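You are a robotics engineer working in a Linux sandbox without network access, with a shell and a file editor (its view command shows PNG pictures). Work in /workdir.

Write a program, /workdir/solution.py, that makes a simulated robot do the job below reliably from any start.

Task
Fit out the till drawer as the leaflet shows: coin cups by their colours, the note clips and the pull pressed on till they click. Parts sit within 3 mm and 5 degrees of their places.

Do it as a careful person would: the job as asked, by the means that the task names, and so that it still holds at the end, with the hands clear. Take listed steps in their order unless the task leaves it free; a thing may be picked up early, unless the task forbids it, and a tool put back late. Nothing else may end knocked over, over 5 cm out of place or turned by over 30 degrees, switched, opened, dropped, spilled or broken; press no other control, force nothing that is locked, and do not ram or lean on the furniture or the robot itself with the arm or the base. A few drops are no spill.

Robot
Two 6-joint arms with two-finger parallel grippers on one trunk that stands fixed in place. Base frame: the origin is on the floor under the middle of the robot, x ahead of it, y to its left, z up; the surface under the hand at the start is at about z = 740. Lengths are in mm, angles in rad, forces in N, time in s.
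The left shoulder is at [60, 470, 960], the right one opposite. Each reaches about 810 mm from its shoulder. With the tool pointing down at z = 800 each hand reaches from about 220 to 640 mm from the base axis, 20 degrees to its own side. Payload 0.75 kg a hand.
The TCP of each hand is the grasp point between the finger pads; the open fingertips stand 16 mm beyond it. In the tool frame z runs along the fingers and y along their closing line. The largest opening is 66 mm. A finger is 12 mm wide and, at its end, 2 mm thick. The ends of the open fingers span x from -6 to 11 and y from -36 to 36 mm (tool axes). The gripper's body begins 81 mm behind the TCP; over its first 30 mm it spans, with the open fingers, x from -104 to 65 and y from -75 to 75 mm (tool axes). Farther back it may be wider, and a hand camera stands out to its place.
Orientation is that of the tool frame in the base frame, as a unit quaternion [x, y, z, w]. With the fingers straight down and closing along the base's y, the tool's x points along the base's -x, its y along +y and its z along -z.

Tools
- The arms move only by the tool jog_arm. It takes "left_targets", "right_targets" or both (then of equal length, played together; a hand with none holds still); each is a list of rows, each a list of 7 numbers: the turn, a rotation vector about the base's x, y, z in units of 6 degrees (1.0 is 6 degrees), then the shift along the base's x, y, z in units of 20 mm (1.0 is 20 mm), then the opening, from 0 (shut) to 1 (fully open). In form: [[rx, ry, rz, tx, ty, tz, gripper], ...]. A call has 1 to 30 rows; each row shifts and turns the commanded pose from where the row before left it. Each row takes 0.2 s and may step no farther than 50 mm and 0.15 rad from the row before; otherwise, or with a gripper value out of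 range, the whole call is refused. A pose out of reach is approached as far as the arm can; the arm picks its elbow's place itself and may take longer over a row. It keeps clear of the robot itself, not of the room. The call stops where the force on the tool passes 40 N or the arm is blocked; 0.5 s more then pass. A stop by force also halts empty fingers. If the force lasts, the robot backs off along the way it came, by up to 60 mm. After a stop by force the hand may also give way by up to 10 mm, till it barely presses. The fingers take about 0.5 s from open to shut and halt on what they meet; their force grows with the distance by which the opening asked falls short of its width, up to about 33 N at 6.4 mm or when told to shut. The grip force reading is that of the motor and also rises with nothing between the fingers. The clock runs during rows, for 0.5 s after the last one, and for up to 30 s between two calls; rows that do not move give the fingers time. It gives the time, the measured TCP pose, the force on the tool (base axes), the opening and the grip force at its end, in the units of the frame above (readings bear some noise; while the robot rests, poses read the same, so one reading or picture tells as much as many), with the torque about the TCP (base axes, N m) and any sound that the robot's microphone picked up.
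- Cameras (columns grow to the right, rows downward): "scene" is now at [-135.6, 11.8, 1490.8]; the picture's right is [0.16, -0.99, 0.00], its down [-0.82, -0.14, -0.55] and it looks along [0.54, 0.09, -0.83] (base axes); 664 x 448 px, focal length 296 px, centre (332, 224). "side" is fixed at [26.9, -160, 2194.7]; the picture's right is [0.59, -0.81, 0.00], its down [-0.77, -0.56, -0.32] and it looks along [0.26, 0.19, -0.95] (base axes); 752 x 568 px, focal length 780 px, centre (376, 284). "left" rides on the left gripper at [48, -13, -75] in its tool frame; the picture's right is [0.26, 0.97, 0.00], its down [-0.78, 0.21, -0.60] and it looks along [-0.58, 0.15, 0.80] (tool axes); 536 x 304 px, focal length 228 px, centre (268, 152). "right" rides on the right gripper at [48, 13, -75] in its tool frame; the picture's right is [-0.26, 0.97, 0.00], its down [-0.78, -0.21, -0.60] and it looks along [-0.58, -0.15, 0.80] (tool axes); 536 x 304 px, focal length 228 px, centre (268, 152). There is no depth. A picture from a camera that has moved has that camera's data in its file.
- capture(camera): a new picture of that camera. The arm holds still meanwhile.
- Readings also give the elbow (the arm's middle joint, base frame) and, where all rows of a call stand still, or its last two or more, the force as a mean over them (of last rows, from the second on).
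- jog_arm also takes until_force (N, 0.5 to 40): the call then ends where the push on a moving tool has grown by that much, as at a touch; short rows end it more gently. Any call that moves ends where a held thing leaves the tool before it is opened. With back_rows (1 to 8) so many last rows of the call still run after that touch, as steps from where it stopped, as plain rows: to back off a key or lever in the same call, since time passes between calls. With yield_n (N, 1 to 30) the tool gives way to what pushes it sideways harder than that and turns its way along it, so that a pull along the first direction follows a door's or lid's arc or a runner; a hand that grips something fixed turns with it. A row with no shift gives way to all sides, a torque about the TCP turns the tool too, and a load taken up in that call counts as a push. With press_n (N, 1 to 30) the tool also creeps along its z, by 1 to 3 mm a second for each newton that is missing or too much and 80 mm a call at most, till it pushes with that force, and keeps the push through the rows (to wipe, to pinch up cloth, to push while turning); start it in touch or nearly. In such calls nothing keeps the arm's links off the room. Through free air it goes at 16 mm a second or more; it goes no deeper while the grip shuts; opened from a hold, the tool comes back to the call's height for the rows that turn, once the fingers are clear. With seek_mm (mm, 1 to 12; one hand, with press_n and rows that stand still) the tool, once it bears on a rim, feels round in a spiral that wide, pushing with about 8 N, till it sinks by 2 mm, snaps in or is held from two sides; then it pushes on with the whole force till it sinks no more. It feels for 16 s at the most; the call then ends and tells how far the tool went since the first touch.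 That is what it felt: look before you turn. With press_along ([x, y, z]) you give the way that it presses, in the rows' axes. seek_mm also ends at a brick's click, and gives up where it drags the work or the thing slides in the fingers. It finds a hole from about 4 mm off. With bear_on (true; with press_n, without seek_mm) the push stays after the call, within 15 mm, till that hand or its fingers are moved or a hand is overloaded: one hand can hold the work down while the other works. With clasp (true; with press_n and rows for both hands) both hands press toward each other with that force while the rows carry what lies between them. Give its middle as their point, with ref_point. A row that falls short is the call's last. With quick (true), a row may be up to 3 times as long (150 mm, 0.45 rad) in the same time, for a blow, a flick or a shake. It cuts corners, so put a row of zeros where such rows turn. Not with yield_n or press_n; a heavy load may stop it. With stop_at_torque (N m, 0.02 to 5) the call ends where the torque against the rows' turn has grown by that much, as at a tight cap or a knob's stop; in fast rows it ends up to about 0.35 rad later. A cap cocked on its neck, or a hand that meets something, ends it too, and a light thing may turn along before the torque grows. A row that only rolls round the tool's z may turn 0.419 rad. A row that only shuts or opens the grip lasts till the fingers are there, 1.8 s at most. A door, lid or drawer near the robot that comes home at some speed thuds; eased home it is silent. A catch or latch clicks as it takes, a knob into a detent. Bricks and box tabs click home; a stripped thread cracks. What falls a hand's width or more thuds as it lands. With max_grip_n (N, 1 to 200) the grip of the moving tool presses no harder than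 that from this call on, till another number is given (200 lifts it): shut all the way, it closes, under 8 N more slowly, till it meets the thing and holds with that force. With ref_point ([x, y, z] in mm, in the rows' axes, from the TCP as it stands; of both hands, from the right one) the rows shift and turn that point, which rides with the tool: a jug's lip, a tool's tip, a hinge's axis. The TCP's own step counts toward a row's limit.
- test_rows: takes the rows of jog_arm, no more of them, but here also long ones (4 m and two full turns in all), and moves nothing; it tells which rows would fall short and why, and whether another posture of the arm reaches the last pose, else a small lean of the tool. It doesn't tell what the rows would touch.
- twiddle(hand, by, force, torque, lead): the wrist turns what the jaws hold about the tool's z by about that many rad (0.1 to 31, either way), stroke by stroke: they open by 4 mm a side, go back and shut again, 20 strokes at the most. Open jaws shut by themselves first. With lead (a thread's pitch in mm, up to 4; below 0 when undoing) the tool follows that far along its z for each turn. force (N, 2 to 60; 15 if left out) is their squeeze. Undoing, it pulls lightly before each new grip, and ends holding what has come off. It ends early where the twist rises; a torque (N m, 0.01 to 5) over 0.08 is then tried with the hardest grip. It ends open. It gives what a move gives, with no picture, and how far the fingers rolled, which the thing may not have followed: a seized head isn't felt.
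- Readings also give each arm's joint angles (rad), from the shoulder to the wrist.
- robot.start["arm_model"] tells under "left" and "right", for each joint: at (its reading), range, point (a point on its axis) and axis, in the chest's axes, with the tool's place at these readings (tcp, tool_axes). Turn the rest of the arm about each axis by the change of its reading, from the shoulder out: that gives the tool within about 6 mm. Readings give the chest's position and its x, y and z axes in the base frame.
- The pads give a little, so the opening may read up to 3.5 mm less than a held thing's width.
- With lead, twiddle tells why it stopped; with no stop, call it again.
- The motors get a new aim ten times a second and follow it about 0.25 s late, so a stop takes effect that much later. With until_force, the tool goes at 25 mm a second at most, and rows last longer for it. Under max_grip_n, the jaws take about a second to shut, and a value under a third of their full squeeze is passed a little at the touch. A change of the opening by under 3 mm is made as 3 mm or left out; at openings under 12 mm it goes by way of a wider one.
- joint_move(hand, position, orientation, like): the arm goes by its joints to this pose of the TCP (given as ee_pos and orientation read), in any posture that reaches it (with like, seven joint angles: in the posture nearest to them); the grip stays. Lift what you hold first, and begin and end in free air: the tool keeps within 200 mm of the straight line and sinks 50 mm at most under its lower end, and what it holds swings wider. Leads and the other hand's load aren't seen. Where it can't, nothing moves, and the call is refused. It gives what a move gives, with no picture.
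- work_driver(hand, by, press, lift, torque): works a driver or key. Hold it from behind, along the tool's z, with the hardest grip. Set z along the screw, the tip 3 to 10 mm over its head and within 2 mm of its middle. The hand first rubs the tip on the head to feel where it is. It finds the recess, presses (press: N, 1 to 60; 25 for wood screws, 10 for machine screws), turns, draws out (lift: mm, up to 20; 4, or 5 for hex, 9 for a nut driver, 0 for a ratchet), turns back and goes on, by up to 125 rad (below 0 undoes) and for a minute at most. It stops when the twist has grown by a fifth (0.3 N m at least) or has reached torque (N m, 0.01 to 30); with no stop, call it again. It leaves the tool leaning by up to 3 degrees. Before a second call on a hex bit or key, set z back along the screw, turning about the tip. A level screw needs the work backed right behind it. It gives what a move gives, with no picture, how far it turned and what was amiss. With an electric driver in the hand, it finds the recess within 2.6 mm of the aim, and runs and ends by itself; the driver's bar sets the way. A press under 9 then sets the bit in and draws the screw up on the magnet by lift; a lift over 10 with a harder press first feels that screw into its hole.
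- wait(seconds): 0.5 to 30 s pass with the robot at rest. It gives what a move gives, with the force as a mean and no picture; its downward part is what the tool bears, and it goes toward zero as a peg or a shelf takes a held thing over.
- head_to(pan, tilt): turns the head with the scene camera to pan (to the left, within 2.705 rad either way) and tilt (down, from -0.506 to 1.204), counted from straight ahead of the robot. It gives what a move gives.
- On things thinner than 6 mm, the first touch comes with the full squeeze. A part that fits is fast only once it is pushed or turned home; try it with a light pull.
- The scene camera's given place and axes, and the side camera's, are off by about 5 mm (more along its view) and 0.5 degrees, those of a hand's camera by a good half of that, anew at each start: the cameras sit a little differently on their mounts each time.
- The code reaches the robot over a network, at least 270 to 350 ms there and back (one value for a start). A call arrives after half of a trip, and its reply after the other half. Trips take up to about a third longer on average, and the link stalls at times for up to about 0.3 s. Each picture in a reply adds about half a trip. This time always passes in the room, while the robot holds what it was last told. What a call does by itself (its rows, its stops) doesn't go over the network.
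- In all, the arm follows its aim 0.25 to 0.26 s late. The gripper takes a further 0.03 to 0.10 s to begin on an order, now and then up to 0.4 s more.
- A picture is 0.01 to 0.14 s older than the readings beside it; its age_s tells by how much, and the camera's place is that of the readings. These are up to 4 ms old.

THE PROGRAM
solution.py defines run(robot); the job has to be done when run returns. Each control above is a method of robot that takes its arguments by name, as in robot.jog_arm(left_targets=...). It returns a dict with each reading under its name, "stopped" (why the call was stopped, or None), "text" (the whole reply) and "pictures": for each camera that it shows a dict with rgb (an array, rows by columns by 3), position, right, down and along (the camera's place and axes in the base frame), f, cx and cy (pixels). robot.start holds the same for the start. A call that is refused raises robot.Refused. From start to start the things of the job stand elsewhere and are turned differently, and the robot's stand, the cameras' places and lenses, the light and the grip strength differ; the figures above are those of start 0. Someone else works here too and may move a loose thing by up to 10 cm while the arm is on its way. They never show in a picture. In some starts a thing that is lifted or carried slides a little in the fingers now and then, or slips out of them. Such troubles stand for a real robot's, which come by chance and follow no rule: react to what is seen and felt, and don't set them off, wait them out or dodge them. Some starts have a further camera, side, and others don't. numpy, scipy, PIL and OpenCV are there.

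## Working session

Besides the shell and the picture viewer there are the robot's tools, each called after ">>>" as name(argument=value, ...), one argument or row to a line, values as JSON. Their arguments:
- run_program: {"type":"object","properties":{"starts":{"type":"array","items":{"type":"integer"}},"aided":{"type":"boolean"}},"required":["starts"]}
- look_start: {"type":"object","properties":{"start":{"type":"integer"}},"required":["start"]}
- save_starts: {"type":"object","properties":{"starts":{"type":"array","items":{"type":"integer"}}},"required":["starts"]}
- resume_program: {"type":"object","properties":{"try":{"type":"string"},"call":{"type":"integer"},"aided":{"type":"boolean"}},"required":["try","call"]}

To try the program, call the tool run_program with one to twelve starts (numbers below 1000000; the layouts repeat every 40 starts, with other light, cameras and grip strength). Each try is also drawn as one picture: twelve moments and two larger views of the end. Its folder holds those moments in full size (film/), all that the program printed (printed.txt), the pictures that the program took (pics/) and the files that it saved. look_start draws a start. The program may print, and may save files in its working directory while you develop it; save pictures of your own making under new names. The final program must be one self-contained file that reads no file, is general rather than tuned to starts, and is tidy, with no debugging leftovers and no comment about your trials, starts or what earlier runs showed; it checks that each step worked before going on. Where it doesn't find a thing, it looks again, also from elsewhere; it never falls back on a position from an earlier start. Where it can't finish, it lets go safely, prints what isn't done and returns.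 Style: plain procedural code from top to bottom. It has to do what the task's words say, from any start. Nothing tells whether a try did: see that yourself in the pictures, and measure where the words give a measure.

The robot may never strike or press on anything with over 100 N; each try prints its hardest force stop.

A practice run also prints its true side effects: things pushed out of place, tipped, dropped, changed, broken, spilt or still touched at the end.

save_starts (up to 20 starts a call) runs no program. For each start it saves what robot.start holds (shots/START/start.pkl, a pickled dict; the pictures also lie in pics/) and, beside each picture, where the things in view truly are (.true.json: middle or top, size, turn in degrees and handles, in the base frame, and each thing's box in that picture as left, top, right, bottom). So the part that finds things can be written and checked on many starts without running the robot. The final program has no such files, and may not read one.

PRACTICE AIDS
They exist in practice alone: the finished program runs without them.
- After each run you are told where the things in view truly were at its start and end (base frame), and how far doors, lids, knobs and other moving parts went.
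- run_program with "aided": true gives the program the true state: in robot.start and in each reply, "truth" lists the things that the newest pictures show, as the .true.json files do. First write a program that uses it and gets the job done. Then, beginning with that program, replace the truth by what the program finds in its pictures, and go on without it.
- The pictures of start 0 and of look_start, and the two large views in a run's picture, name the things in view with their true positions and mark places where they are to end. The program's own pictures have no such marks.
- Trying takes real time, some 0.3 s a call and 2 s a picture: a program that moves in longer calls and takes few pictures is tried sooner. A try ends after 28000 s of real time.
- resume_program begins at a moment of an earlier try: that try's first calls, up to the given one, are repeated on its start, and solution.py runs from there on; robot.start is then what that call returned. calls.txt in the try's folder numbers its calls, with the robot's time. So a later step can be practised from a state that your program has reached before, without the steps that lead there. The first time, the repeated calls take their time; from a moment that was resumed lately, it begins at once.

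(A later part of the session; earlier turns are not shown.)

```bash
cd /workdir; cat src/06_edges.py src/07_find.py
```

```text
# ---------------------------------------------------------------- fitting a shape's edges to a picture

MIX = np.array([[.3, .5, .2], [1, -1, 0], [0, 1, -1]], 'f4')


def picture(shot):
    rgb = np.asarray(shot['rgb'], 'f4')[..., :3]
    light = rgb + np.float32(.1 * np.percentile(rgb[::4, ::4], 90))
    return Record(rgb=rgb, light=light, tone=np.log(light) @ MIX.T, f=shot['f'], size=np.array(rgb.shape[1::-1]),
                  centre=np.array([shot['cx'], shot['cy']]) - .5, blurred={}, maps={})


def project(pic, points):
    return points[..., :2] / np.maximum(points[..., 2:], 1) * pic.f + pic.centre


def rays_through(pic, pixels):
    return np.c_[(pixels - pic.centre) / pic.f, np.ones(len(pixels))]


def sample(image, pixels):
    where = pixels.reshape(len(pixels), -1, 2).astype('f4')
    values = cv2.remap(image, where, None, cv2.INTER_LINEAR, borderMode=cv2.BORDER_REPLICATE)
    return values.reshape(pixels.shape[:-1] + image.shape[2:])


def stage(pic, bodies, up):
    """The pieces of the bodies, each (shape, frame in the camera), made ready for tracing rays."""
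    normals = np.vstack([shape.planes[..., :3] @ M[:3, :3].T for shape, M in bodies])
    offsets = np.vstack([shape.planes[..., 3] - shape.planes[..., :3] @ (M[:3, 3] @ M[:3, :3]) for shape, M in bodies])
    corners = np.vstack([apply(M, shape.corners) for shape, M in bodies])
    pixels, ahead = project(pic, corners), corners[..., Z].max(1) > 1
    tint = np.vstack([shape.tint for shape, _ in bodies]) * (.72 + .28 * normals @ up)[..., None]
    return Record(planes=np.dstack([normals, offsets])[ahead], tint=tint[ahead], pixels=pixels[ahead],
                  low=pixels[ahead].min(1), high=pixels[ahead].max(1))


def trace(pic, scene, pixels):
    """The depth and the tone that the model shows at the pixels."""
    u, v = pixels[:, :1], pixels[:, 1:]
    ray, piece = np.nonzero((u > scene.low[:, 0]) & (u < scene.high[:, 0]) & (v > scene.low[:, 1]) & (v < scene.high[:, 1]))
    reach, face = enter(scene.planes[piece], np.zeros((len(ray), 3)), rays_through(pic, pixels)[ray])
    order = np.argsort(-reach)[np.isinf(reach).sum():]
    depth, tint = np.full(len(pixels), np.inf), np.tile(np.array(COLOURS['table'], float), (len(pixels), 1))
    depth[ray[order]], tint[ray[order]] = reach[order], scene.tint[piece[order], face[order]]
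    return depth, np.log(tint + 20) @ MIX.T


def visible_edges(pic, shape, M, others, up, spacing=2.):
    """The shape's edge points that show: pixel, normal, expected step of tone, and change with the shape's twist."""
    points = apply(M, shape.points)
    pixels = project(pic, points)
    along = project(pic, points + shape.tangents @ M[:3, :3].T) - pixels
    stretch = norm(along, axis=1)
    keep = (points[:, Z] > 20) & (pixels > 3).all(1) & (pixels < pic.size - 4).all(1) & (stretch * points[:, Z] > .25 * pic.f)
    index = np.flatnonzero(keep & (np.arange(len(keep)) * .618 % 1 < 2.5 * stretch / spacing))
    scene = stage(pic, [(shape, M)] + others, up)
    index = index[trace(pic, scene, pixels[index])[0] > points[index, Z] - .3]
    normal = unit(along[index])[:, ::-1] * [-1, 1]
    (depth_a, tone_a), (depth_b, tone_b) = (trace(pic, scene, pixels[index] + s * normal) for s in (.9, -.9))
    keep = (norm(tone_a - tone_b, axis=1) > .08) & (np.minimum(depth_a, depth_b) > .85 * points[index, Z])
    index, normal = index[keep], normal[keep]
    P = points[index]
    by_shift = np.c_[normal, -(normal * P[:, :2]).sum(1) / P[:, Z]] * pic.f / P[:, 2:] @ M[:3, :3]
    return Record(index=index, pixels=pixels[index], normal=normal, step=(tone_a - tone_b)[keep],
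                  slope=np.c_[by_shift, np.cross(shape.points[index], by_shift)])


def edge_peaks(pic, edges, reach):
    """Where, across each edge, the picture has a step like the expected one, and how strong it is."""
    offsets = np.arange(-reach - 1.5, reach + 1.6, .5)
    line = edges.pixels[:, None] + offsets[:, None] * edges.normal[:, None]
    profile = sum(sample(pic.light, line + a * edges.normal[:, None, ::-1] * [1, -1]) for a in (-1, 0, 1))
    profile = (profile / profile.mean(1, keepdims=True)) @ MIX.T
    step = profile[:, 4:] - profile[:, :-4]
    match = np.einsum('nkc,nc->nk', step, unit(edges.step))
    a, b, c = match[:, :-2], match[:, 1:-1], match[:, 2:]
    peak = (b > a) & (b >= c) & (b > .03) & (b > .6 * norm(step[:, 1:-1], axis=2))
    where = offsets[3:-3] + .5 * np.clip(.5 * (a - c) / np.minimum(a - 2 * b + c, -1e-9), -.5, .5)
    return where, peak * np.clip(b / (.4 * norm(edges.step, axis=1, keepdims=True)), 0, 1)


def search_twist(pic, edges, spread):
    """The twist, drawn from the given spread, that lays the edges best on the picture's."""
    pick = rng.permutation(len(edges.index))[:160]
    pixels, normal, slope, step = edges.pixels[pick], edges.normal[pick], edges.slope[pick], edges.step[pick]
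    weight = (step / (step ** 2).sum(1, keepdims=True)).astype('f4')
    doubt = np.sqrt(np.mean((slope @ spread * slope).sum(1)))
    tries = np.vstack([np.zeros(6), rng.multivariate_normal(np.zeros(6), spread, int(np.clip(150 * doubt, 400, 2500)))])
    for width in np.minimum([5, 4, 3, 2, 1.5], max(1.5, round(doubt / 2))):
        if width not in pic.blurred:
            pic.blurred[width] = cv2.GaussianBlur(pic.tone, None, .6 * width)
        at = pixels + (tries @ slope.T)[..., None] * normal
        seen = sample(pic.blurred[width], at + width * normal) - sample(pic.blurred[width], at - width * normal)
        score = np.clip(np.einsum('knc,nc->kn', seen, weight), -.3, .7).mean(1)
        best = tries[np.argsort(.002 * (tries @ inv(spread) * tries).sum(1) - score)[:20]]
        scatter = rng.multivariate_normal(np.zeros(6), .3 * np.cov(best.T) + .002 * spread, 300)
        tries = np.vstack([best, np.tile(best, (15, 1)) + scatter])
    return best[0]


def fit_edges(pic, shape, M, spread, others, up):
    """Fits a shape, expected at frame M in the camera with the given spread. None if too little of it shows."""
    twist, prior = np.zeros(6), inv(spread)
    edges = visible_edges(pic, shape, M, others, up)
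    if len(edges.index) < 10:
        return None
    doubt = np.sqrt(np.mean((edges.slope @ spread * edges.slope).sum(1)))
    if doubt > 2.5:
        twist = search_twist(pic, edges, spread)
    for reach, widths in [(6, (3, 2, 2)), (4, (2, 1.5, 1, 1)), (3, (1, .7, .7))][0 if doubt > 2.5 else 1:]:
        if twist.any():
            edges = visible_edges(pic, shape, M @ frame_of(twist), others, up)
        if len(edges.index) < 10:
            return None
        where, strength = edge_peaks(pic, edges, reach)
        change = np.zeros(6)
        for width in widths:
            weights = strength * np.exp(-.5 * ((where - (edges.slope @ change)[:, None]) / width) ** 2)
            total = weights.sum(1)
            found, trust = (weights * where).sum(1) / (total + 1e-12), total / (total + .15)
            weighted = edges.slope.T * trust / (width ** 2 * (2 + len(trust) / 60))
            info, pull = weighted @ edges.slope, weighted @ (found + edges.slope @ twist)
            change = np.linalg.solve(info + prior, pull) - twist
        twist = twist + change
    ways = unit(edges.slope[:, :3])
    shares = np.linalg.solve(ways.T @ ways + 5 * np.eye(3), ways.T * trust @ ways + 5 * trust.mean() * np.eye(3))
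    return Record(twist=twist, info=info, pull=pull, score=trust.mean(), count=len(trust), edges=edges, trust=trust,
                  surprise=twist @ prior @ twist, weakest=np.linalg.eigvals(shares).real.min())


def in_line_with(shape, M, bodies):
    """Those bodies that may hide the shape or stand behind it."""
    def cone(shape, M):
        middle = apply(M, shape.middle)
        return unit(middle), np.pi if norm(middle) < shape.radius else np.arcsin(shape.radius / norm(middle))
    axis, width = cone(shape, M)
    cones = [cone(*body) for body in bodies]
    return [body for body, (a, w) in zip(bodies, cones) if np.arccos(np.clip(a @ axis, -1, 1)) < w + width + .1]


def bodies_in_view(camera, but=None):
    """All known bodies as (shape, frame in the camera), but for one thing and what is in it."""
    bodies = [(node.shape, pose(node)) for node in world.nodes if node.shape is not None and known(node)
              and node is not camera.parent and (but is None or node is not but and node.parent is not but)]
    bodies += [body for arm in world.arms if arm is not camera.parent for body in limbs(arm)]
    view = inv(pose(camera))
    return [(shape, view @ M) for shape, M in bodies]


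def neighbours(camera, thing, M):
    """The bodies that matter to the look of a thing at frame M in the camera."""
    contents = [(node.shape, M @ node.M) for node in world.nodes if node.parent is thing]
    return in_line_with(thing.shape, M, bodies_in_view(camera, thing)) + contents


def match(camera, thing, M=None, spread=None):
    """Fits the thing in the camera's last picture, from where it is expected or from frame M on."""
    view = inv(pose(camera))
    M = view @ (pose(thing) if M is None else M)
    spread = relation(thing, camera)[1] if spread is None else spread
    return fit_edges(camera.pic, thing.shape, M, spread, neighbours(camera, thing, M), view[:3, Z])
# ---------------------------------------------------------------- finding things whose place is not known

# Brightness, red over green and green over blue, as logarithms counted from the table's.
TONES = dict(table=[(-.9, .6), (-.1, .07), (-.1, .08)], birch=[(-.6, 1.1), (.13, .34), (.19, .52)],
             oak=[(-.9, .7), (.3, .52), (.4, .9)], walnut=[(-2, .25), (.21, .65), (.18, .7)],
             red=[(-2.6, .4), (.6, 2.2), (-.1, .8)], yellow=[(-1.8, .7), (.2, .75), (.65, 3)],
             brass=[(-1.8, 1.1), (.12, .7), (.4, 3)], grey=[(-1.7, .5), (.045, .2), (.01, .17)],
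             black=[(-3, -.15), (.02, .32), (-.03, .32)], green=[(-1.2, .6), (-.16, .1), (.2, .7)],
             white=[(.15, 1.2), (.03, .22), (.02, .24)])
WOOD_TOPS = dict(birch=(.65, .18, .23), walnut=(.02, .3, .27), oak=(.4, .33, .44))


def on_level(pic, C, pixels, height):
    """Where the rays through the pixels of a camera at frame C come down to a height."""
    rays = rays_through(pic, pixels) @ C[:3, :3].T
    return C[:3, 3] + rays * ((height - C[Z, 3]) / np.minimum(rays[:, Z], -1e-6))[:, None]


def pixel_grid(pic, step):
    return np.mgrid[:pic.size[1]:step, :pic.size[0]:step][::-1].reshape(2, -1).T


def covered(pic, bodies):
    mask = np.zeros(pic.rgb.shape[:2], 'u1')
    if bodies:
        for outline in stage(pic, bodies, np.zeros(3)).pixels:
            cv2.fillConvexPoly(mask, cv2.convexHull(np.clip(outline, -9000, 9000).round().astype('i4')), 1)
    return mask > 0


def colour_map(camera, colour):
    """How well each pixel suits a colour, from 0 to 1. The table's top serves to balance the white."""
    pic = camera.pic
    if not pic.maps:
        tone, pixels = np.log(cv2.GaussianBlur(pic.rgb, None, .6) + 6) @ MIX.T, pixel_grid(pic, 4)
        spots = on_level(pic, pose(camera), pixels, TABLE)
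        free = ~covered(pic, bodies_in_view(camera))[pixels[:, 1], pixels[:, 0]]
        pixels = pixels[free & (np.abs(spots[:, :2] - [520, 0]) < [190, 520]).all(1)]
        if len(pixels) > 150 or not hasattr(camera, 'table_tone'):
            camera.table_tone = np.median(tone[pixels[:, 1], pixels[:, 0]] if len(pixels) else tone[0], 0)
        pic.maps['tone'] = tone - camera.table_tone
    if colour not in pic.maps:
        low, high = np.array(TONES[colour], 'f4').T
        within = np.minimum(pic.maps['tone'] - low, high - pic.maps['tone']) / np.array([.3, .05, .06], 'f4')
        pic.maps[colour] = np.clip(within.min(2) + .5, 0, 1)
    return pic.maps[colour]


def outline_table(camera):
    """Keeps the lines that bound the table's top."""
    suits = cv2.morphologyEx((colour_map(camera, 'table') > .5).astype('u1'), cv2.MORPH_OPEN, np.ones((3, 3)))
    _, labels, stats, _ = cv2.connectedComponentsWithStats(cv2.dilate(suits, np.ones((15, 15))))
    pixels = np.argwhere(labels * suits == 1 + stats[1:, cv2.CC_STAT_AREA].argmax())[:, ::-1]
    world.table = ConvexHull(on_level(camera.pic, pose(camera), pixels, TABLE)[:, :2]).equations


def over_table(points):
    """How far inside the table's outline each point is."""
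    return -(points[..., :2] @ world.table[:, :2].T + world.table[:, 2]).max(-1)


def resting(shape, turn=np.eye(4), height=0):
    """The frame, over the table's top, of a shape that is turned so and rests at that height."""
    return shift(z=height - apply(turn, shape.corners)[..., Z].min()) @ turn @ shift(*-shape.middle * [1, 1, 0])


def standing_at(spots):
    """Frames from rows of (x, y, yaw), on the box's floor where that is under them, else on the table."""
    M = spin(Z, spots[:, 2])
    M[:, :2, 3], M[:, Z, 3] = spots[:, :2], TABLE
    if known(world.box):
        M[:, Z, 3] += FLOOR * in_box(M[:, :3, 3])
    return M


def in_box(points):
    return within(apply(inv(pose(world.box)), points)[..., :2], world.box.shape.low[:2], world.box.shape.high[:2])


def scatter(camera, shape, rests, pixels, rate):
    """Frames at which the shape rests in one of the given ways, drawn over the pixels and bred for a good rating."""
    count = 3000
    ways, yaws = rng.integers(len(rests), size=count), rng.uniform(-np.pi, np.pi, count)
    anchors = apply(spin(Z, yaws) @ rests[ways], rng.choice(shape.points, (count, 1)))[:, 0]
    spots = np.c_[(on_level(camera.pic, pose(camera), rng.choice(pixels, count), TABLE + anchors[:, Z]) - anchors)[:, :2], yaws]
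    scores = rate(standing_at(spots) @ rests[ways])
    for keep, size in [(100, .25), (70, .15), (50, .08), (40, .04), (40, .02)]:
        best = np.argsort(-scores)[:keep]
        tries = spots[best, None] + rng.normal(size=(keep, 16, 3)) * size * np.array([shape.radius, shape.radius, 1.3])
        tries[:, 0], ways = spots[best], ways[best]
        rated = rate(standing_at(tries.reshape(-1, 3)) @ rests[np.repeat(ways, 16)]).reshape(keep, 16)
        spots, scores = tries[np.arange(keep), rated.argmax(1)], rated.max(1)
    return standing_at(spots) @ rests[ways]


def suggest(camera, kind):
    """Frames at which a thing of this kind, resting or in its holder, covers a patch of its colour; the best first."""
    pic, C, shape, suits = camera.pic, pose(camera), kind.shape, colour_map(camera, kind.shape.colour)
    open_to_view = [thing.shape for thing in world.fixtures + [world.box] * (world.begun and shape.colour != 'birch')]
    hidden = covered(pic, [body for body in bodies_in_view(camera) if all(body[0] is not shown for shown in open_to_view)])
    pixels = np.argwhere((suits > .6) & ~hidden)[:, ::-1]
    pixels = pixels[over_table(on_level(pic, C, pixels, TABLE + 15)) > 0]
    if len(pixels) < 12:
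        return []
    slopes = np.hypot(*(norm(cv2.Sobel(pic.tone, -1, a, 1 - a), axis=2) for a in (0, 1)))
    layers = np.dstack([np.where(hidden, .3, suits), np.where(hidden, .2, np.minimum(slopes / 1.2, 1))]).astype('f4')
    layers[[0, -1]] = layers[:, [0, -1]] = .2
    pick = rng.permutation(len(shape.points))[:70]
    points = shape.points[pick]
    probes = np.vstack([shape.inner[pick], points + (2 + 2.5 * (C[Z, 3] - TABLE) / pic.f) * shape.outward[pick], points])

    def rate(frames):
        inner, outer, edge = np.split(sample(layers, project(pic, apply(inv(C) @ frames, probes))), 3, 1)
        return inner[..., 0].mean(1) - .7 * outer[..., 0].mean(1) + .6 * edge[..., 1].mean(1)

    def distinct(frames):
        found = []
        for M in frames[np.argsort(-rate(frames))]:
            if all(norm(apply(M, points) - apply(better, points), axis=1).mean() > .2 * shape.radius for better in found):
                found.append(M)
        return [M for M in found if over_table(apply(M, shape.middle)) > 10][:10]

    rests = np.array(kind.rests[:None if world.begun else kind.usual])
    found = distinct(scatter(camera, shape, rests, pixels, rate)) if len(rests) else []
    for holder in world.fixtures:
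        if holder.name == kind.holder and known(holder):
            found = distinct(pose(holder) @ kind.homes) + found
    return found


def other_wood(camera, shape, M, index):
    """Whether the upper face, next to the given edge points of a wooden shape at frame M, looks like another wood."""
    rise = shape.outward[index] @ M[Z, :3]
    upper = index[rise > .4]
    if shape.colour not in WOOD_TOPS or len(upper) < 6:
        return False
    points = shape.points[upper] - 2.8 * unit(shape.outward[upper] - np.outer(rise[rise > .4], M[Z, :3]))
    tone = np.median(sample(camera.pic.maps['tone'], project(camera.pic, apply(inv(pose(camera)) @ M, points))), 0)
    return shape.colour != min(WOOD_TOPS, key=lambda wood: norm((tone - WOOD_TOPS[wood]) * [1, 3, 3]))


def judge(camera, thing, M):
    """Fits the thing from frame M on. Gives how sure it is that the thing is there, and the fitted frame."""
    turn = np.kron(np.eye(2), M[:3, :3].T)
    fit = match(camera, thing, M, turn @ thing.kind.leeway @ turn.T)
    if fit is None:
        return 0, M
    M = M @ frame_of(fit.twist)
    inner = project(camera.pic, apply(inv(pose(camera)) @ M, thing.shape.inner)[fit.edges.index])
    suits = sample(colour_map(camera, thing.shape.colour), inner).mean()
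    suits -= .5 * (thing is not world.box and other_wood(camera, thing.shape, M, fit.edges.index))
    return (fit.score + .5 * (fit.weakest - fit.score + .05)) * min(1, .3 + suits) * fit.count / (fit.count + 8), M
```

```bash
cd /workdir; cat src/08_reach.py src/09_move.py src/10_look.py
```

```text
# ---------------------------------------------------------------- room and reach

def limbs(arm):
    frames = joint_frames(arm.side, backward(arm.side, arm.M))
    return [(world.upper_arm, frames[1]), (world.forearm, frames[2])]


def arm_of(node):
    return node if node is None or node.side else arm_of(node.parent)


def other(arm):
    return world.arms[arm is world.arms[0]]


def bodies_on_table(*but):
    return [(node.shape, pose(node)) for node in world.nodes
            if node.shape is not None and known(node) and arm_of(node) is None and all(node is not b for b in but)]


def bodies_of(arm):
    """The arm with its fingers and what it holds; also shifted to where it is about to go."""
    bodies = limbs(arm) + [(node.shape, pose(node)) for node in world.nodes if node.shape is not None and arm_of(node) is arm]
    return bodies + [(shape, shift(*step) @ M) for step in arm.sweep for shape, M in bodies]


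def within(points, low, high):
    return ((points > low) & (points < high)).all(-1)


def room_around(points, bodies, most, level=TABLE):
    """How much room each point has from the table's top and the bodies, up to a limit."""
    flat = points.reshape(-1, 3)
    heights = flat[:, Z].copy()
    room = np.minimum(heights - level, most)
    for shape, M in bodies:
        near = np.flatnonzero(heights < apply(M, shape.corners)[..., Z].max() + most)
        local = apply(inv(M), flat[near])
        close = within(local, shape.low - most, shape.high + most)
        near, local = near[close], local[close]
        for corners, planes in zip(shape.corners, shape.planes) if len(near) else ():
            close = within(local, corners.min(0) - most, corners.max(0) + most)
            room[near[close]] = np.minimum(room[near[close]], distance(planes[None], local[close]))
    return room.reshape(points.shape[:-1])


def hand_room(arm, frames, openings, bodies, most=10, level=TABLE):
    """The room that the hand has at each tool frame. Its body is kept farther off than its fingers."""
    rooms = []
    for k in range(0, len(frames), 60):
        half = np.broadcast_to(openings, len(frames))[k:k + 60, None, None] / 2
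        points = apply(frames[k:k + 60], arm.skin + half * arm.spreads)
        rooms.append((room_around(points, bodies, most + arm.margins.max(), level) - arm.margins).min(1))
    return np.concatenate(rooms) if rooms else np.zeros(0)


def strain(arm, frames):
    """How awkward each tool frame is for the arm; infinite where it is out of reach."""
    q = backward(arm.side, frames) - arm.offset
    reach = norm(frames[..., :3, 3] - WRIST_TO_TCP * frames[..., :3, Z] - shoulder(arm.side), axis=-1)
    spare = np.minimum(q - JOINT_LOW, JOINT_HIGH - q).min(-1)
    cost = (np.maximum(reach - 545, 0) / 25) ** 2 + (np.maximum(.25 - spare, 0) / .18) ** 2 + 4 * (1 + frames[..., Z, Z])
    return np.where((spare > 0) & (reach < 591), cost + .05 * q[..., 5] ** 2, np.inf)


def stance_cost(arm, frames, openings, bodies):
    """The cost of coming down on each tool frame and standing there with the fingers that far apart."""
    cost = np.maximum(strain(arm, frames), strain(arm, shift(z=HOVER) @ frames) - 1)
    cost[frames[:, Z, Z] > -.45] = np.inf
    able = np.flatnonzero(cost < np.inf)
    room = hand_room(arm, frames[able], np.broadcast_to(openings, len(frames))[able], bodies, 5)
    cost[able] += np.where(room > .3, (np.maximum(4 - room, 0) / 2) ** 2, np.inf)
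    return cost


def arm_room(arm, path, most=25, bodies=None):
    """The room that the whole arm and what it holds have at each row of joint angles."""
    frames = joint_frames(arm.side, path.T)
    bodies = bodies or bodies_on_table() + bodies_of(other(arm))
    room = hand_room(arm, frames[-1], max(arm.opening, arm.width), bodies, most)
    carried = [(frames[1], world.upper_arm.skin), (frames[2], world.forearm.skin)]
    if arm.held:
        carried.append((frames[-1] @ arm.held.M, arm.held.shape.skin))
    points = np.concatenate([apply(M, skin) for M, skin in carried], 1)
    return np.minimum(room, room_around(points, bodies, most).min(1))


def imagine(arm, M=None):
    """Lets the arm stand at a tool frame for the sake of planning, or puts it back where it is."""
    arm.M = forward(arm.side, arm.q + arm.offset + arm.slack) if M is None else M
# ---------------------------------------------------------------- moving the arms

FRICTION = np.array([5, 10.5, 6, 2.5, 2.5, 3.5]) / 1000


class Trouble(Exception):
    """Something did not go as it should."""


def lose(thing):
    """Forgets where a thing is."""
    thing.last, arm = pose(thing), arm_of(thing)
    thing.parent, thing.M = None, None
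    if arm:
        arm.held = None


def send(*moves, **options):
    """Plays rows; each move is (arm, rows)."""
    try:
        reply = world.robot.jog_arm(**{arm.name + '_targets': rows for arm, rows in moves}, **options)
    except world.robot.Refused as refusal:
        reply = dict(stopped=str(refusal))
    else:
        take_readings(reply)
        world.clicks += 'click' in reply['text']
    for arm, _ in moves:
        if reply['stopped'] or 'press_n' in options:
            arm.want, arm.aim, arm.synced = arm.q, arm.q + arm.sag + FRICTION * arm.way, False
    for arm in world.arms:
        if arm.held and arm.width < arm.held.width - 1.5:
            lose(arm.held)
            raise Trouble('a part slipped out of the fingers')
    if reply['stopped'] and 'press_n' not in options:
        raise Trouble(reply['stopped'])


def rows_along(arm, path):
    """The rows that lead the joints through a path. Their aims run ahead by what friction and weight take from them."""
    aims, rows = [arm.aim], []
    for q in path - arm.offset - arm.slack:
        arm.way, arm.want = np.clip(arm.way + (q - arm.want) / .0005, -1, 1), q
        aims.append(q + arm.sag + FRICTION * arm.way)
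    frames = forward(arm.side, np.transpose(aims))
    for twist in map(gap, frames, frames[1:]):
        count = int(max(norm(twist[:3]) / 49, norm(twist[3:]) / .148)) + 1
        rows += count * [[*twist[3:] / count / (6 * DEG), *twist[:3] / count / 20, arm.opening / 66]]
    arm.aim, arm.parked = aims[-1], False
    return rows


def jog(arm, path, learning=1., **options):
    """Goes through a path of the joints, and takes that share of the miss at its end for sag."""
    rows = rows_along(arm, path)
    for k in range(0, len(rows), 30):
        send((arm, rows[k:k + 30]), **options)
    dev_jog(arm, not learning)  # dev
    missed = learning * (arm.want - arm.q)
    arm.want, arm.sag = arm.want - missed, arm.sag + missed


def standing(arm, count=1):
    return arm, count * [[0] * 6 + [arm.opening / 66]]


def set_fingers(arm, opening, **options):
    arm.opening = min(opening, 66.)
    send(standing(arm), **options)


def press(arm, way, force, reach, **options):
    """Goes on along a direction, by that many mm or so, till the tool pushes with the force."""
    send(standing(arm, min(30, 8 + int(reach / 3))), press_n=force, press_along=list(way), **options)


def paced(side, path, pace):
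    """Cuts a path into rows of about that many mm, with a gentle start and end."""
    frames = forward(side, path.T)
    done = np.cumsum([0] + [max(norm(twist[:3]), 300 * norm(twist[3:]), 1e-6) for twist in map(gap, frames, frames[1:])])
    steps = np.r_[.5, np.ones(int(done[-1] / pace)), .5]
    return np.transpose([np.interp(np.cumsum(steps) / steps.sum() * done[-1], done, q) for q in path.T])


def between(start, goal, count=12):
    twist, shares = gap(start, goal), np.linspace(0, 1, count)[:, None]
    frames = np.tile(start, (count, 1, 1))
    frames[:, :3, :3] = Rotation.from_rotvec(shares * twist[3:]).as_matrix() @ start[:3, :3]
    frames[:, :3, 3] += shares * twist[:3]
    return frames


def wanted(arm):
    """The tool frame that was last asked for; in free air, the one that was reached."""
    return forward(arm.side, arm.want + arm.offset + arm.slack)


def slide(arm, M, pace=12, **options):
    """Leads the tool straight to a frame."""
    path = backward(arm.side, between(wanted(arm), M))
    if np.abs(np.diff(path, axis=0)).max() > .4:
        raise Trouble('the wrist would have to turn over')
    jog(arm, paced(arm.side, np.clip(path, JOINT_LOW - .1, JOINT_HIGH + .1), pace), **options)


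def settle(arm, M, way, learning):
    """Draws back and comes to a tool frame along a direction, so that each joint has taken up its friction."""
    q = backward(arm.side, M)
    back = backward(arm.side, shift(*-14 * way) @ M) - q
    back = np.copysign(np.maximum(np.abs(back), [.012, .022, .018, .016, .016, .02]), back)
    jog(arm, q + np.outer([.6, 1, 1, .7, .4, .15, 0], back), learning)


def lift(arm, height=HOVER, **options):
    slide(arm, shift(z=height) @ arm.M, 15, **options)


def route(arm, goal):
    """A path of the joints that keeps clear of everything."""
    start = backward(arm.side, arm.M)
    ends = arm_room(arm, np.array([start, goal]))
    for attempt in range(60):
        stops = [start, goal]
        if attempt:
            rise = shift(*rng.normal(size=2) * 2 * attempt, rng.uniform(15, 40 + 12 * min(attempt, 16)))
            first, last = (backward(arm.side, rise @ forward(arm.side, q)) for q in stops)
            middle = (first + last) / 2 + rng.normal(size=6) * min(.015 * attempt, .5)
            stops[1:1] = np.clip([first, middle, last], np.maximum(JOINT_LOW, [-9, -9, .65, -9, -9, -9]), JOINT_HIGH)
        path = np.vstack([np.linspace(a, b, 10) for a, b in zip(stops, stops[1:])])
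        probes = paced(arm.side, path, 25)
        ahead = 25 * np.arange(len(probes))
        needed = np.minimum(20, np.minimum(ends[0] + .1 * ahead, ends[1] + .1 * ahead[::-1]) - 2)
        if (arm_room(arm, probes) > needed).all():
            return path
    raise Trouble('no clear way for the %s arm' % arm.name)


def joint_move(arm, M):
    """After this, the aim that the motors follow is known."""
    aim, before = backward(arm.side, M), arm.q
    try:
        take_readings(world.robot.joint_move(hand=arm.name, position=M[:3, 3].tolist(), like=np.insert(aim, 2, 0).tolist(),
                                             orientation=Rotation.from_matrix(M[:3, :3]).as_quat().tolist()))
    except world.robot.Refused:
        return
    arm.aim, arm.want, arm.way, arm.synced = aim, arm.q, np.clip((arm.q - before) / .005, -1, 1), True
    arm.sag = arm.aim - arm.q - FRICTION * arm.way


def travel(arm, M):
    if not arm.synced:
        joint_move(arm, shift(z=8) @ forward(arm.side, arm.q))
    jog(arm, paced(arm.side, route(arm, backward(arm.side, M)), 32 if arm.held else 42))


def parking(arm):
    return shift(330, 560 * arm.side, 1000) @ spin(Z, 30 * DEG * arm.side) @ spin(Y, np.pi)


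def park(arm):
    if not arm.parked:
        travel(arm, parking(arm))
        arm.parked = True
# ---------------------------------------------------------------- looking for things and at things

def snap(camera):
    reply = world.robot.capture(camera=camera.name)
    shot, arm = reply['pictures'][camera.name], camera.parent
    camera.pic = picture(shot)
    dev_snap(camera, reply)  # dev
    if arm:
        arm.q = sharpen(arm.side, arm.q, arm.lens, shot['position'])
        imagine(arm)
    return shot


def quality(fit):
    return 0 if fit is None or fit.count <= 16 or fit.surprise > 40 else (fit.score + fit.weakest) / 2


def leeway(thing):
    """How a thing may have shifted unseen: a spread, and the frame that it is counted in."""
    arm = arm_of(thing)
    if arm:
        return spread_of((7, .2, 7), (.3, 8, .3)), arm.M @ shift(*PAD)
    if thing is not world.box and known(world.box) and in_box(pose(thing)[:3, 3]):
        return spread_of(5, 5), None
    return thing.kind.leeway, None


def best_fit(camera, thing):
    """Fits the thing where it is expected. Where that goes badly it looks wider, and then whether the thing has shifted."""
    fit = match(camera, thing)
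    if fit is None or fit.count <= thing.kind.least:
        return None
    dev_fit(camera, thing, fit)  # dev

    def bettered(spread):
        again = max((match(camera, thing, spread=spread) for _ in range(2)), key=quality)
        dev_fit(camera, thing, again, 'again')  # dev
        return again if quality(again) > max(quality(fit) + .06, thing.kind.fair) and again.count > .6 * fit.count else None

    if quality(fit) < .58:
        fit = bettered(3 * relation(thing, camera)[1]) or fit
    if quality(fit) < .56 or fit.surprise > 20:
        kept = world.cov.copy()
        loosen(thing, *leeway(thing))
        shifted = bettered(None)
        if shifted:
            return shifted
        world.cov = kept
    return fit


def turn_round(camera, thing, M):
    """Weighs frame M against those that look much the same, by the edges in which they differ. True if one of them wins."""
    exact, leads = spread_of(.05, .02), []
    for turn in thing.kind.unlike:
        fits = [match(camera, thing, M @ T, exact) for T in (np.eye(4), turn)]
        if None in fits:
            return False
        apart = cdist(fits[0].edges.pixels, fits[1].edges.pixels) > 2.5
        leads.append((fits[0].trust - .35)[apart.all(1)].sum() - (fits[1].trust - .35)[apart.all(0)].sum())
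    thing.leads = thing.leads + np.array(leads)
    dev_note('  way round', thing.name, np.round(leads, 1), np.round(thing.leads, 1))  # dev
    if thing.leads.min() > -2:
        return False
    turn = thing.kind.unlike[thing.leads.argmin()]
    change = np.eye(len(world.cov))
    change[thing.slot, thing.slot] = adjoint(inv(turn))
    thing.M, thing.leads, world.cov = thing.M @ turn, 0 * thing.leads, change @ world.cov @ change.T
    return True


def certainty(thing):
    """By how much the thing's way round leads over the others."""
    return thing.leads.min(initial=np.inf)


def follow(camera, thing):
    """Learns the thing's place from the last picture. True if it is seen, False if it is gone, None if that can't be told."""
    fit = best_fit(camera, thing)
    for _ in range(2):
        if fit and fit.score > .35 and camera.parent and certainty(thing) < 8 and turn_round(camera, thing, pose(thing) @ frame_of(fit.twist)):
            fit = best_fit(camera, thing)
        else:
            break
    if quality(fit) > thing.kind.fair:
        learn(thing, camera, fit)
        return True
    return False if fit and fit.count > 2 * thing.kind.least else None


def look(camera, *things):
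    """Takes a picture and follows the box and the things in it. Tells whether the last of them is seen."""
    snap(camera)
    seen = None
    for thing in [world.box] * (known(world.box) and all(thing is not world.box for thing in things)) + list(things):
        seen = thing.seen = follow(camera, thing)
    dev_done(camera)  # dev
    return seen


def detect(camera, things):
    """Looks in the last picture for those of the things whose place isn't known. The surest finds are taken first."""
    missing = {thing.name: thing for thing in things if thing.M is None}
    finds = [(*judge(camera, thing, M), thing.kind) for thing in missing.values() for M in suggest(camera, thing.kind)]
    dev_note('  finds', camera.name, {n: sorted([round(float(f[0]), 2) for f in finds if f[2].name == n])[:-5:-1] for n in missing})  # dev
    for score, M, kind in sorted(finds, key=lambda find: -find[0]):
        thing = next((thing for thing in things if thing.kind is kind and thing.M is None), None)
        if thing is None or score < kind.sure - .06 * (camera.parent is None):
            continue
        taken = [(t.shape, pose(t)) for t in world.fixtures + world.parts if known(t) and t.name != kind.holder]
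        if np.mean(room_around(apply(M, kind.shape.inner), taken, 5, -np.inf) < 4) > (.2 if kind.grasps else .5):
            continue
        put(thing, None, M, kind.leeway + spread_of((6, 6, 0), (0, 0, 1)))
        thing.leads, thing.doubts = np.zeros(len(kind.unlike)), 0
        thing.seen = follow(camera, thing)
        dev_note('  detect', thing.name, round(score, 2), M[:3, 3].round(), thing.seen)  # dev
        if not thing.seen and kind.grasps:
            lose(thing)
    dev_done(camera)  # dev


def view_gain(camera, things):
    """How much a picture would tell about the things."""
    view, gain = inv(pose(camera)), 0
    for thing in things:
        M = view @ pose(thing)
        slope = visible_edges(camera.pic, thing.shape, M, neighbours(camera, thing, M), view[:3, Z]).slope
        info = slope.T @ slope / (4 + len(slope) / 30) * (len(slope) > 1.5 * thing.kind.least)
        gain += np.linalg.slogdet(np.eye(6) + info @ (relation(thing, camera)[1] + spread_of(.3, .2)))[1]
    return gain


def views_of(arm, target, distance):
    """Tool frames from which the hand's camera looks down at a point, and their costs; the cheapest first."""
    count = 2500
    turns = rng.uniform(-np.pi, np.pi, (2, count))
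    frames = spin(Z, turns[0]) @ spin(Y, np.pi - rng.uniform(0, 1.1, count)) @ spin(Z, turns[1])
    spots = apply(arm.camera.M, rng.uniform([-.4, -.3, 1], [.4, .15, 1], (count, 3)) * rng.uniform(.8, 1.3, (count, 1)) * distance)
    rays = unit(apply(frames, (spots - arm.camera.M[:3, 3])[:, None])[:, 0])
    frames[:, :3, 3] = target - apply(frames, spots[:, None])[:, 0]
    away = np.abs(backward(arm.side, frames) - arm.q).max(1)
    costs = np.where(rays[:, Z] < -.45, .4 * strain(arm, frames) + .7 * away + 2 * rays[:, Z], np.inf)
    best = np.argsort(costs)[:min(120, (costs < np.inf).sum())]
    best = best[rng.random(len(best)) < 25 / (25 + np.arange(len(best)))]
    return frames[best], costs[best]


def go_and_see(target, things=(), arms=None, distance=170, margin=22):
    """Brings the camera of a free hand to where it sees the most of the things. Gives that camera."""
    choices = []
    for arm in arms or [arm for arm in world.arms if not arm.held]:
        frames, costs = views_of(arm, target, distance)
        if len(frames) == 0:
            continue
        arm.opening, was = 66., arm.opening
        clear = arm_room(arm, backward(arm.side, frames), margin + 1) > margin
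        arm.opening = was
        for M, cost in list(zip(frames[clear], costs[clear]))[:14]:
            imagine(arm, M)
            choices.append((cost + arm.parked - view_gain(arm.camera, things), arm, M))
        imagine(arm)
    if not choices:
        if distance > 330:
            raise Trouble('no place to look from')
        return go_and_see(target, things, arms, 1.3 * distance, margin)
    _, arm, M = min(choices, key=lambda choice: choice[0])
    if not other(arm).held:
        park(other(arm))
    arm.opening = 66.
    travel(arm, M)
    return arm.camera


def inspect(thing, *also):
    """Looks at a thing from a good place."""
    camera = go_and_see(apply(pose(thing), thing.shape.middle), [thing], distance=130 + .4 * thing.shape.radius)
    return look(camera, *also, thing)


def loose_parts():
    return [part for part in world.parts if part.M is not None and part.parent is None]


def review(camera):
    """Takes a picture and checks all the loose parts that it shows. What is missed more often than seen is gone."""
    things = loose_parts()
    look(camera, *filter(known, world.fixtures[1:]), *things)
    for thing in things:
        thing.doubts = max(thing.doubts + {True: -1, False: 1, None: 0}[thing.seen], -1)
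        if thing.doubts > 0:
            dev_note('  gone', thing.name)  # dev
            lose(thing)


def search(things):
    """Finds the things whose place isn't known: with the head's camera, then with the hands' all over the table."""
    for arm in world.arms:
        park(arm)
    look(world.scene)
    detect(world.scene, [thing for thing in things if thing.kind.plain])
    missing = {thing.name: thing.kind for thing in things if thing.M is None}
    hints = [suggest(world.scene, kind) for kind in missing.values()]
    spots = [thing.last[:3, 3] * [1, 1, 0] + [0, 0, TABLE] for thing in things if thing.M is None and thing.last is not None]
    spots += [frames[k][:3, 3] for k in range(6) for frames in hints if k < len(frames)]
    spots += [np.array([x, y, TABLE]) for y in range(540, -541, -180) for x in (280, 460, 640)]
    visited = []
    for spot in spots:
        if all(thing.M is not None for thing in things):
            return
        if over_table(spot) > 0 and all(norm(spot - seen) > 70 for seen in visited):
            visited.append(spot)
            try:
                camera = go_and_see(spot, distance=230, margin=55)
            except Trouble:
                continue
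            review(camera)
            detect(camera, world.fixtures)
            detect(camera, things + world.parts)
```

```bash
cd /workdir; cat src/11_kinds.py src/12_plan.py src/13_handle.py
```

```text
# ---------------------------------------------------------------- the kinds of things, and how a hand can hold them

PAD = np.array([2.3, 0, 11])


def grasps_on(shape, sites):
    """All ways to pinch a shape. A site is (point between the pads, closing direction, width, cost)."""
    rows = []
    for point, across, width, cost in sites:
        base = shift(*point)
        base[:3, :3] = Rotation.align_vectors([across], [[0, 1, 0]])[0].as_matrix()
        rows += [(base @ spin(Y, lean) @ spin(Z, turn) @ shift(*-PAD), width, cost)
                 for lean in np.arange(0, 360, 15) * DEG for turn in (0, np.pi)]
    frames, widths, costs = map(np.array, zip(*rows))
    clear = np.all([hand_room(arm, frames, widths + 2, [(shape, np.eye(4))], 2, -np.inf) > .5 for arm in world.arms], 0)
    return Record(frames=frames[clear], widths=widths[clear], costs=costs[clear])


def make_kind(name, shape, sites=(), turns=(np.eye(4),), alike=(), unlike=(), **more):
    """turns: the ways it can rest on the table, the usual ones first. homes: the frames it can have in its holder.
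    Turned by a frame in alike it is the same; by one in unlike it only looks much the same."""
    traits = dict(usual=1, plain=True, force=200, holder=None, apart=None, least=16, sure=.42, fair=.38, push=12,
                  leeway=spread_of((6, 6, .5), (.4, .4, min(8, 300 / shape.radius))))
    return Record(name=name, shape=shape, grasps=grasps_on(shape, sites) if sites else None, unlike=unlike,
                  rests=[resting(shape, turn) for turn in turns], alike=np.array([np.eye(4), *alike]), **{**traits, **more})


def make_kinds():
    ex, ey, ez = np.eye(3)
    upright, half = [np.eye(4)], [spin(axis, np.pi) for axis in (X, Y, Z)]
    flat, aside = ([spin(axis, s * np.pi / 2) for s in (-1, 1)] for axis in (X, Y))

    def board(name, shape, spots, turns, **more):
        _, thick, tall = shape.high - shape.low
        sites = [((x, 0, s * (tall / 2 - 9)), ey, round(thick), (x / 70) ** 2) for x in spots for s in (-1, 1)]
        sites += [((x, 0, 0), ez, tall, 2 + (x / 70) ** 2) for x in spots]
        homes = np.array([shift(0, y, 4 + tall / 2) @ turn for y in np.arange(-170, 171, 2) for turn in upright + half[2:]])
        return make_kind(name, shape, sites, turns, holder='rack', homes=homes, leeway=spread_of((5, 5, 2), (1, 1, 2)), **more)

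    walls = [((x, 111, 34), ey, 10, 0) for x in (-130, -88, -56, -16, 16, 56, 88, 130)] + [((0, 111, 40), ey, 10, 1)]
    walls += [((x, y, 44), ex, 11, 0) for x in (-146.5, 146.5) for y in (-91, -53, -5, 40, 85)]
    kinds = [make_kind('box', box_shape(), walls, least=60, fair=.47, leeway=spread_of((7, 7, .1), (.03, .03, 2))),
             make_kind('leaflet', leaflet_shape(), leeway=spread_of((8, 8, .5), (4, 4, 3))),
             make_kind('rack', rack_shape(), sure=.22), make_kind('rail', rail_shape(), sure=.35),
             board('long divider', divider_shape(290, SHORT_SLOTS, 1, 'walnut'), (-96, -48, -18, 18, 48, 96), flat,
                   alike=half[2:], unlike=half[:1], usual=0, entry=46),
             board('short divider', divider_shape(208, (-87, -31), -1, 'birch'), (-59, -10, 20, 50, 78), flat,
                   unlike=half, usual=0, entry=34),
             board('front', front_shape(), (-90, -45, 0, 45, 90), upright + flat, alike=half[1:2], unlike=half[2:], entry=46)]
    sites = [((0, 0, z), ey, 49, 0) for z in (14.5, -14.5)] + [((0, 0, 0), ey, 49, 1)] + [((0, 0, z), ex, 32, .5) for z in (13.5, -13.5)]
    kinds += [make_kind(colour + ' cup', cup_shape(colour), sites, upright + [flat[0], aside[0], half[0]], alike=half[2:],
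                        unlike=half[:1], entry=40, force=15, push=6, plain=colour != 'grey') for colour in ('red', 'yellow', 'grey')]
    sites = [((0, 0, 12.5), ex, 20, .5), ((0, 0, 11.5), ey, 16.4, 0)]
    sites += [((0, y, z), across, width, 2) for y, z in [(-36, -8.3), (-60, -18.3)] for across, width in [(ex, 16.2), ((0, -.385, .923), 2.7)]]
    kinds.append(make_kind('note clip', clip_shape(), sites, aside + [spin(X, -12.5 * DEG), spin(X, 155 * DEG)], holder='rail',
                           homes=np.array([shift(x, 0, 27.3) @ turn for x in np.arange(-100, 101, 2) for turn in upright + half[2:]]),
                           usual=2, plain=False, entry=10.5, push=28))
    sites = [((x, -10, z), ey, 10, abs(x) / 10) for x in (-7, 0, 7) for z in (-4.5, 4.5)]
    sites += [((x, -10, 0), ez, 15.6, 2 + abs(x) / 20) for x in (-30, 0, 30)]
    kinds.append(make_kind('pull', pull_shape(), sites, upright + flat[1:], alike=half[1:2], entry=8))
    return {kind.name: kind for kind in kinds}


def list_places():
    """The leaflet's steps: which kind of part goes where in the box."""
    places = [('long divider', shift(0, y, FLOOR + 13)) for y in LONG_SLOTS[::-1]]
    places += [('short divider', shift(x, 6, FLOOR + 13) @ spin(Z, np.pi / 2)) for x in SHORT_SLOTS]
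    places += [('front', shift(0, FRONT_SLOT, FLOOR + 23))]
    places += [(colour + ' cup', shift(NOTCHES[k // 2] + (-16.5, 16.5)[k % 2], np.mean(LONG_SLOTS), FLOOR + 20))
               for k, colour in enumerate(3 * ['red'] + 3 * ['yellow'] + 2 * ['grey'])]
    places += [('note clip', shift(x, 111, 36)) for x in NOTCHES]
    places += [('pull', shift(0, FRONT_SLOT - 13, FLOOR + 23))]
    return [Record(number=k, kind=world.kinds[name], M=M, part=None, way=np.eye(3)[Y] if name == 'pull' else -np.eye(3)[Z])
            for k, (name, M) in enumerate(places)]


def add_thing(kind):
    return add_node(kind.name, None, None, spread_of(0, 0), kind.shape, kind=kind, seen=None, last=None)
# ---------------------------------------------------------------- planning a part's way into the box

PASSING, SETTING_DOWN = 6., 5.
# Balls that fill the hand, as (x, y, z, radius, share of the opening).
BALLS = np.array([(x, s * y, z, r, s / 2) for s in (-1, 1) for x, y, z, r in [(2.6, 2, 10, 7), (2, 6, -4, 12), (0, 11, -24, 19), (0, 15, -52, 28)]]
                 + [(0, y, -96, 36, 0) for y in (-50, 0, 50)] + [(45, 0, -84, 28, 0), (-75, 0, -112, 42, 0), (0, 0, -160, 55, 0)])


def study(kind):
    """Works out which two grasps leave room for each other, and which ones the table allows in each way of resting."""
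    grasps = kind.grasps
    centres = apply(grasps.frames, BALLS[:, :3] + (grasps.widths + 14)[:, None, None] * BALLS[:, 4:] * [0, 1, 0]).astype('f4')
    kind.apart = np.ones((len(centres), len(centres)), bool)
    for a, b in np.ndindex(len(BALLS), len(BALLS)):
        kind.apart &= cdist(centres[:, a], centres[:, b], 'sqeuclidean') > (BALLS[a, 3] + BALLS[b, 3] + 4) ** 2
    frames = [shift(z=TABLE) @ rest @ grasps.frames for rest in kind.rests]
    kind.rest_costs = np.array([np.where((hand_room(world.arms[0], M, grasps.widths + 12, []) > 1.5) & (M[:, Z, Z] < -.45),
                                         4 * (1 + M[:, Z, Z]), np.inf) for M in frames])


def goal_of(place, short=0):
    """The frame in which the part is home, or that far short of it."""
    return pose(world.box) @ shift(*-short * place.way) @ place.M


def placing_costs(arm, place, frames, widths, *but):
    """For each way round that the part may go in, and each grasp."""
    goal, bodies = goal_of(place, 2.5 * place.way[Y]), bodies_on_table(*but)
    return np.array([stance_cost(arm, goal @ turn @ frames, widths + 4, bodies) for turn in place.kind.alike])


def onward_costs(place):
    """For each arm and grasp: the cost of getting the part home from there, with changes of grip where they help."""
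    kind, grasps = place.kind, place.kind.grasps
    if kind.apart is None:
        study(kind)
    firm = grasps.costs < 2
    costs = np.full((2, len(firm)), np.inf)
    costs[:, firm] = [placing_costs(arm, place, grasps.frames[firm], grasps.widths[firm]).min(0) for arm in world.arms]
    for _ in range(3):
        taking = costs + grasps.costs
        passed = np.where(kind.apart, taking[::-1, None], np.inf).min(2)
        rested = (kind.rest_costs + (kind.rest_costs + taking.min(0)).min(1, keepdims=True)).min(0)
        costs = np.minimum(costs, np.minimum(PASSING + passed, SETTING_DOWN + rested))
    return costs


def best_pick(parts, onward, whim=0):
    """The part, arm, grasp and opening to begin with."""
    choices = []
    for part in parts:
        grasps, bodies = part.kind.grasps, bodies_on_table(part)
        for arm, ahead in zip(world.arms, onward):
            able = np.flatnonzero(ahead < np.inf)
            for extra, fee in [(13, 0), (5, 2)] if len(able) else []:
                costs = stance_cost(arm, pose(part) @ grasps.frames[able], np.minimum(grasps.widths[able] + extra, 66), bodies)
                costs += (grasps.costs + ahead)[able] + fee + whim * rng.random(len(able))
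                choices.append((costs.min(), part, arm, able[costs.argmin()], extra))
    cost, *choice = min(choices, key=lambda choice: choice[0], default=[np.inf])
    dev_note('pick cost', cost, [c.name for c in choice[:2]], choice[2:])  # dev
    if cost == np.inf:
        raise Trouble('no way to take a %s and get it to its place' % parts[0].name)
    return choice


def meeting(giver, grasp, width):
    """A tool frame for the giver at which the other hand can come and take the part by the grasp; or None."""
    taker, count = other(giver), 6000
    frames = np.tile(np.eye(4), (count, 1, 1))
    frames[:, :3, :3] = Rotation.from_quat(rng.normal(size=(count, 4))).as_matrix()
    frames[:, :3, 3] = rng.uniform([260, -130, 860], [480, 130, 1030], (count, 3))
    takes, back = frames @ giver.held.M @ grasp, shift(z=-55)
    costs = sum(strain(arm, M) + strain(arm, M @ back) for arm, M in [(giver, frames), (taker, takes)]) + frames[:, Z, 3] / 100
    found, taker.opening, was = None, min(width + 20, 66), taker.opening
    for k in np.argsort(costs)[:min(12, (costs < np.inf).sum())]:
        imagine(taker, parking(taker))
        if arm_room(giver, backward(giver.side, frames[k:k + 1]), 30)[0] > 25:
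            imagine(giver, frames[k])
            rooms = arm_room(taker, backward(taker.side, np.array([takes[k] @ back, takes[k]])), 30)
            if rooms[0] > 8 and rooms[1] > 1.5:
                found = frames[k]
                break
    taker.opening = was
    for arm in world.arms:
        imagine(arm)
    return found


def free_spot(arm, rest, next_arm, next_grasp, next_width, keep_off=()):
    """A frame at which the held part can be set down in the given way and then be taken by the next grasp; or None."""
    part, count = arm.held, 3000
    frames = standing_at(rng.uniform([190, -600, -np.pi], [720, 600, np.pi], (count, 3))) @ rest
    tools, nexts = frames @ inv(part.M), frames @ next_grasp
    costs = strain(arm, tools) + strain(next_arm, nexts) + norm(tools[:, :3, 3] - arm.M[:3, 3], axis=1) / 400
    costs[over_table(frames[:, :3, 3]) < part.shape.radius + 15] = np.inf
    best = np.argsort(costs)[:min(400, (costs < np.inf).sum())]
    bodies = bodies_on_table() + list(keep_off)
    room = room_around(apply(shift(z=7) @ frames[best], part.shape.skin), bodies + [(world.box.shape, pose(world.box))], 25, -np.inf)
    best = best[room.min(1, initial=25) > 6][:50]
    costs = (stance_cost(arm, tools[best], part.width + 12, bodies) + stance_cost(next_arm, nexts[best], next_width + 13, bodies)
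             + costs[best] / 2 + in_box(frames[best, :3, 3]))
    return frames[best[costs.argmin()]] if costs.min(initial=np.inf) < np.inf else None
# ---------------------------------------------------------------- taking, passing and setting down

def close_on(arm, part, index):
    """Shuts the fingers on the part. The pads centre it and turn it square to themselves."""
    grasp, width = part.kind.grasps.frames[index], part.kind.grasps.widths[index]
    set_fingers(arm, 0, max_grip_n=part.kind.force)
    dev_note('closed', arm.name, part.name, width, arm.width)  # dev
    if not width - 5.5 < arm.width < width + 2.5:
        set_fingers(arm, width + 14)
        raise Trouble('the fingers did not close on the %s as they should' % part.name)
    M = inv(arm.M) @ pose(part)
    across, pinch = (M @ grasp)[:3, Y], apply(M @ grasp, PAD)
    square = frame_of(np.r_[0, 0, 0, np.cross(across, [0, 1, 0])])
    M = shift(*pinch * [1, 0, 1]) @ square @ shift(*-pinch) @ M
    if part.parent is not None and part.parent.side:
        part.parent.held = None
    put(part, arm, arm.M @ M, spread_of((1, .15, 1), (.25, 1.5, .15)), arm.M @ shift(*PAD))
    arm.held, part.width, part.grasp = part, arm.width, index


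def let_go(arm, extra=10):
    """Opens the fingers; the part stays where it is."""
    part, arm.held = arm.held, None
    put(part, None, pose(part), spread_of((1.5, 1.5, 1), (1, 1, 1.5)))
    set_fingers(arm, part.kind.grasps.widths[part.grasp] + extra)


def take(part, arm, index, extra):
    """Comes down on a part that rests, and grips it."""
    grasp, width = part.kind.grasps.frames[index], part.kind.grasps.widths[index]
    park(other(arm))
    arm.opening, expected = 66., pose(part)
    travel(arm, shift(z=HOVER) @ expected @ grasp)
    loosen(part, part.kind.leeway / 16)
    seen = look(arm.camera, part)
    if not seen or certainty(part) < 3:
        if not inspect(part):
            lose(part)
            raise Trouble('the %s is not where it was' % part.name)
        part.leads = part.leads + 1
        return False
    if np.abs(apply(pose(part), part.shape.corners) - apply(expected, part.shape.corners)).max() > 12:
        return False
    arm.opening = min(width + extra, 66)
    slide(arm, shift(z=30) @ pose(part) @ grasp, 15)
    if look(arm.camera, part) is False:
        lift(arm, 40)
        return False
    slide(arm, shift(z=9) @ pose(part) @ grasp, 10)
    slide(arm, pose(part) @ grasp, 5)
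    if norm(gap(arm.M, pose(part) @ grasp)[:3]) > 4:
        lift(arm)
        raise Trouble('the fingers met something on the way to the %s' % part.name)
    try:
        close_on(arm, part, index)
    except Trouble:
        lift(arm)
        loosen(part, part.kind.leeway)
        raise
    return True


def check_held(arm):
    """Looks how the part lies in the fingers."""
    part = arm.held
    loosen(part, spread_of((1.5, 0, 1.5), (0, 1.5, 0)), arm.M @ shift(*PAD))
    return see_box(arm.camera, part)


def pass_on(giver, index, M):
    """The other hand takes the part by the given grasp, with the giver's tool at frame M."""
    taker, part = other(giver), giver.held
    grasp, width = part.kind.grasps.frames[index], part.kind.grasps.widths[index]
    park(taker)
    travel(giver, M)
    check_held(giver)
    taker.opening = min(width + 20, 66)
    travel(taker, pose(part) @ grasp @ shift(z=-55))
    look(taker.camera, part)
    slide(taker, pose(part) @ grasp @ shift(z=-25))
    look(taker.camera, part)
    slide(taker, pose(part) @ grasp @ shift(z=-7), 8)
    slide(taker, pose(part) @ grasp, 5)
    given = part.kind.grasps.widths[part.grasp]
    try:
        close_on(taker, part, index)
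    except Trouble:
        slide(taker, taker.M @ shift(z=-55))
        raise
    set_fingers(giver, given + 16)
    slide(giver, giver.M @ shift(z=-55))
    park(giver)


def set_down(arm, M):
    """Sets the held part down so that it rests at frame M."""
    part = arm.held
    park(other(arm))
    box_was = pose(world.box)
    travel(arm, shift(z=HOVER) @ M @ inv(part.M))
    check_held(arm)
    if in_box(M[:3, 3]):
        M = pose(world.box) @ inv(box_was) @ M
    slide(arm, shift(z=8) @ M @ inv(part.M))
    slide(arm, shift(z=-1.5) @ M @ inv(part.M), 4, learning=0)
    let_go(arm)
    lift(arm)


def change_grip(arm, onward, limit):
    """Passes the held part on or sets it down, if that leads home at a cost under the limit."""
    part, kind, grasps = arm.held, arm.held.kind, arm.held.kind.grasps
    taking = onward + grasps.costs
    passing = np.where(kind.apart[part.grasp], PASSING + taking[int(arm is world.arms[0])], np.inf)
    setting = SETTING_DOWN + (kind.rest_costs + kind.rest_costs[:, [part.grasp]])[:, None] + taking
    options = [(passing[k], k, None, None) for k in np.argsort(passing)[:10]]
    options += [(setting[r, a, k], k, kind.rests[r], world.arms[a])
                for r, a, k in zip(*np.unravel_index(np.argsort(setting, None)[:8], setting.shape))]
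    for cost, index, rest, next_arm in sorted(options, key=lambda option: option[0]):
        if cost >= limit:
            break
        if rest is None:
            M = meeting(arm, grasps.frames[index], grasps.widths[index])
        else:
            M = free_spot(arm, rest, next_arm, grasps.frames[index], grasps.widths[index])
        dev_note('change', cost, index, rest is None, M is not None)  # dev
        if M is not None:
            pass_on(arm, index, M) if rest is None else set_down(arm, M)
            return True
    return False
```

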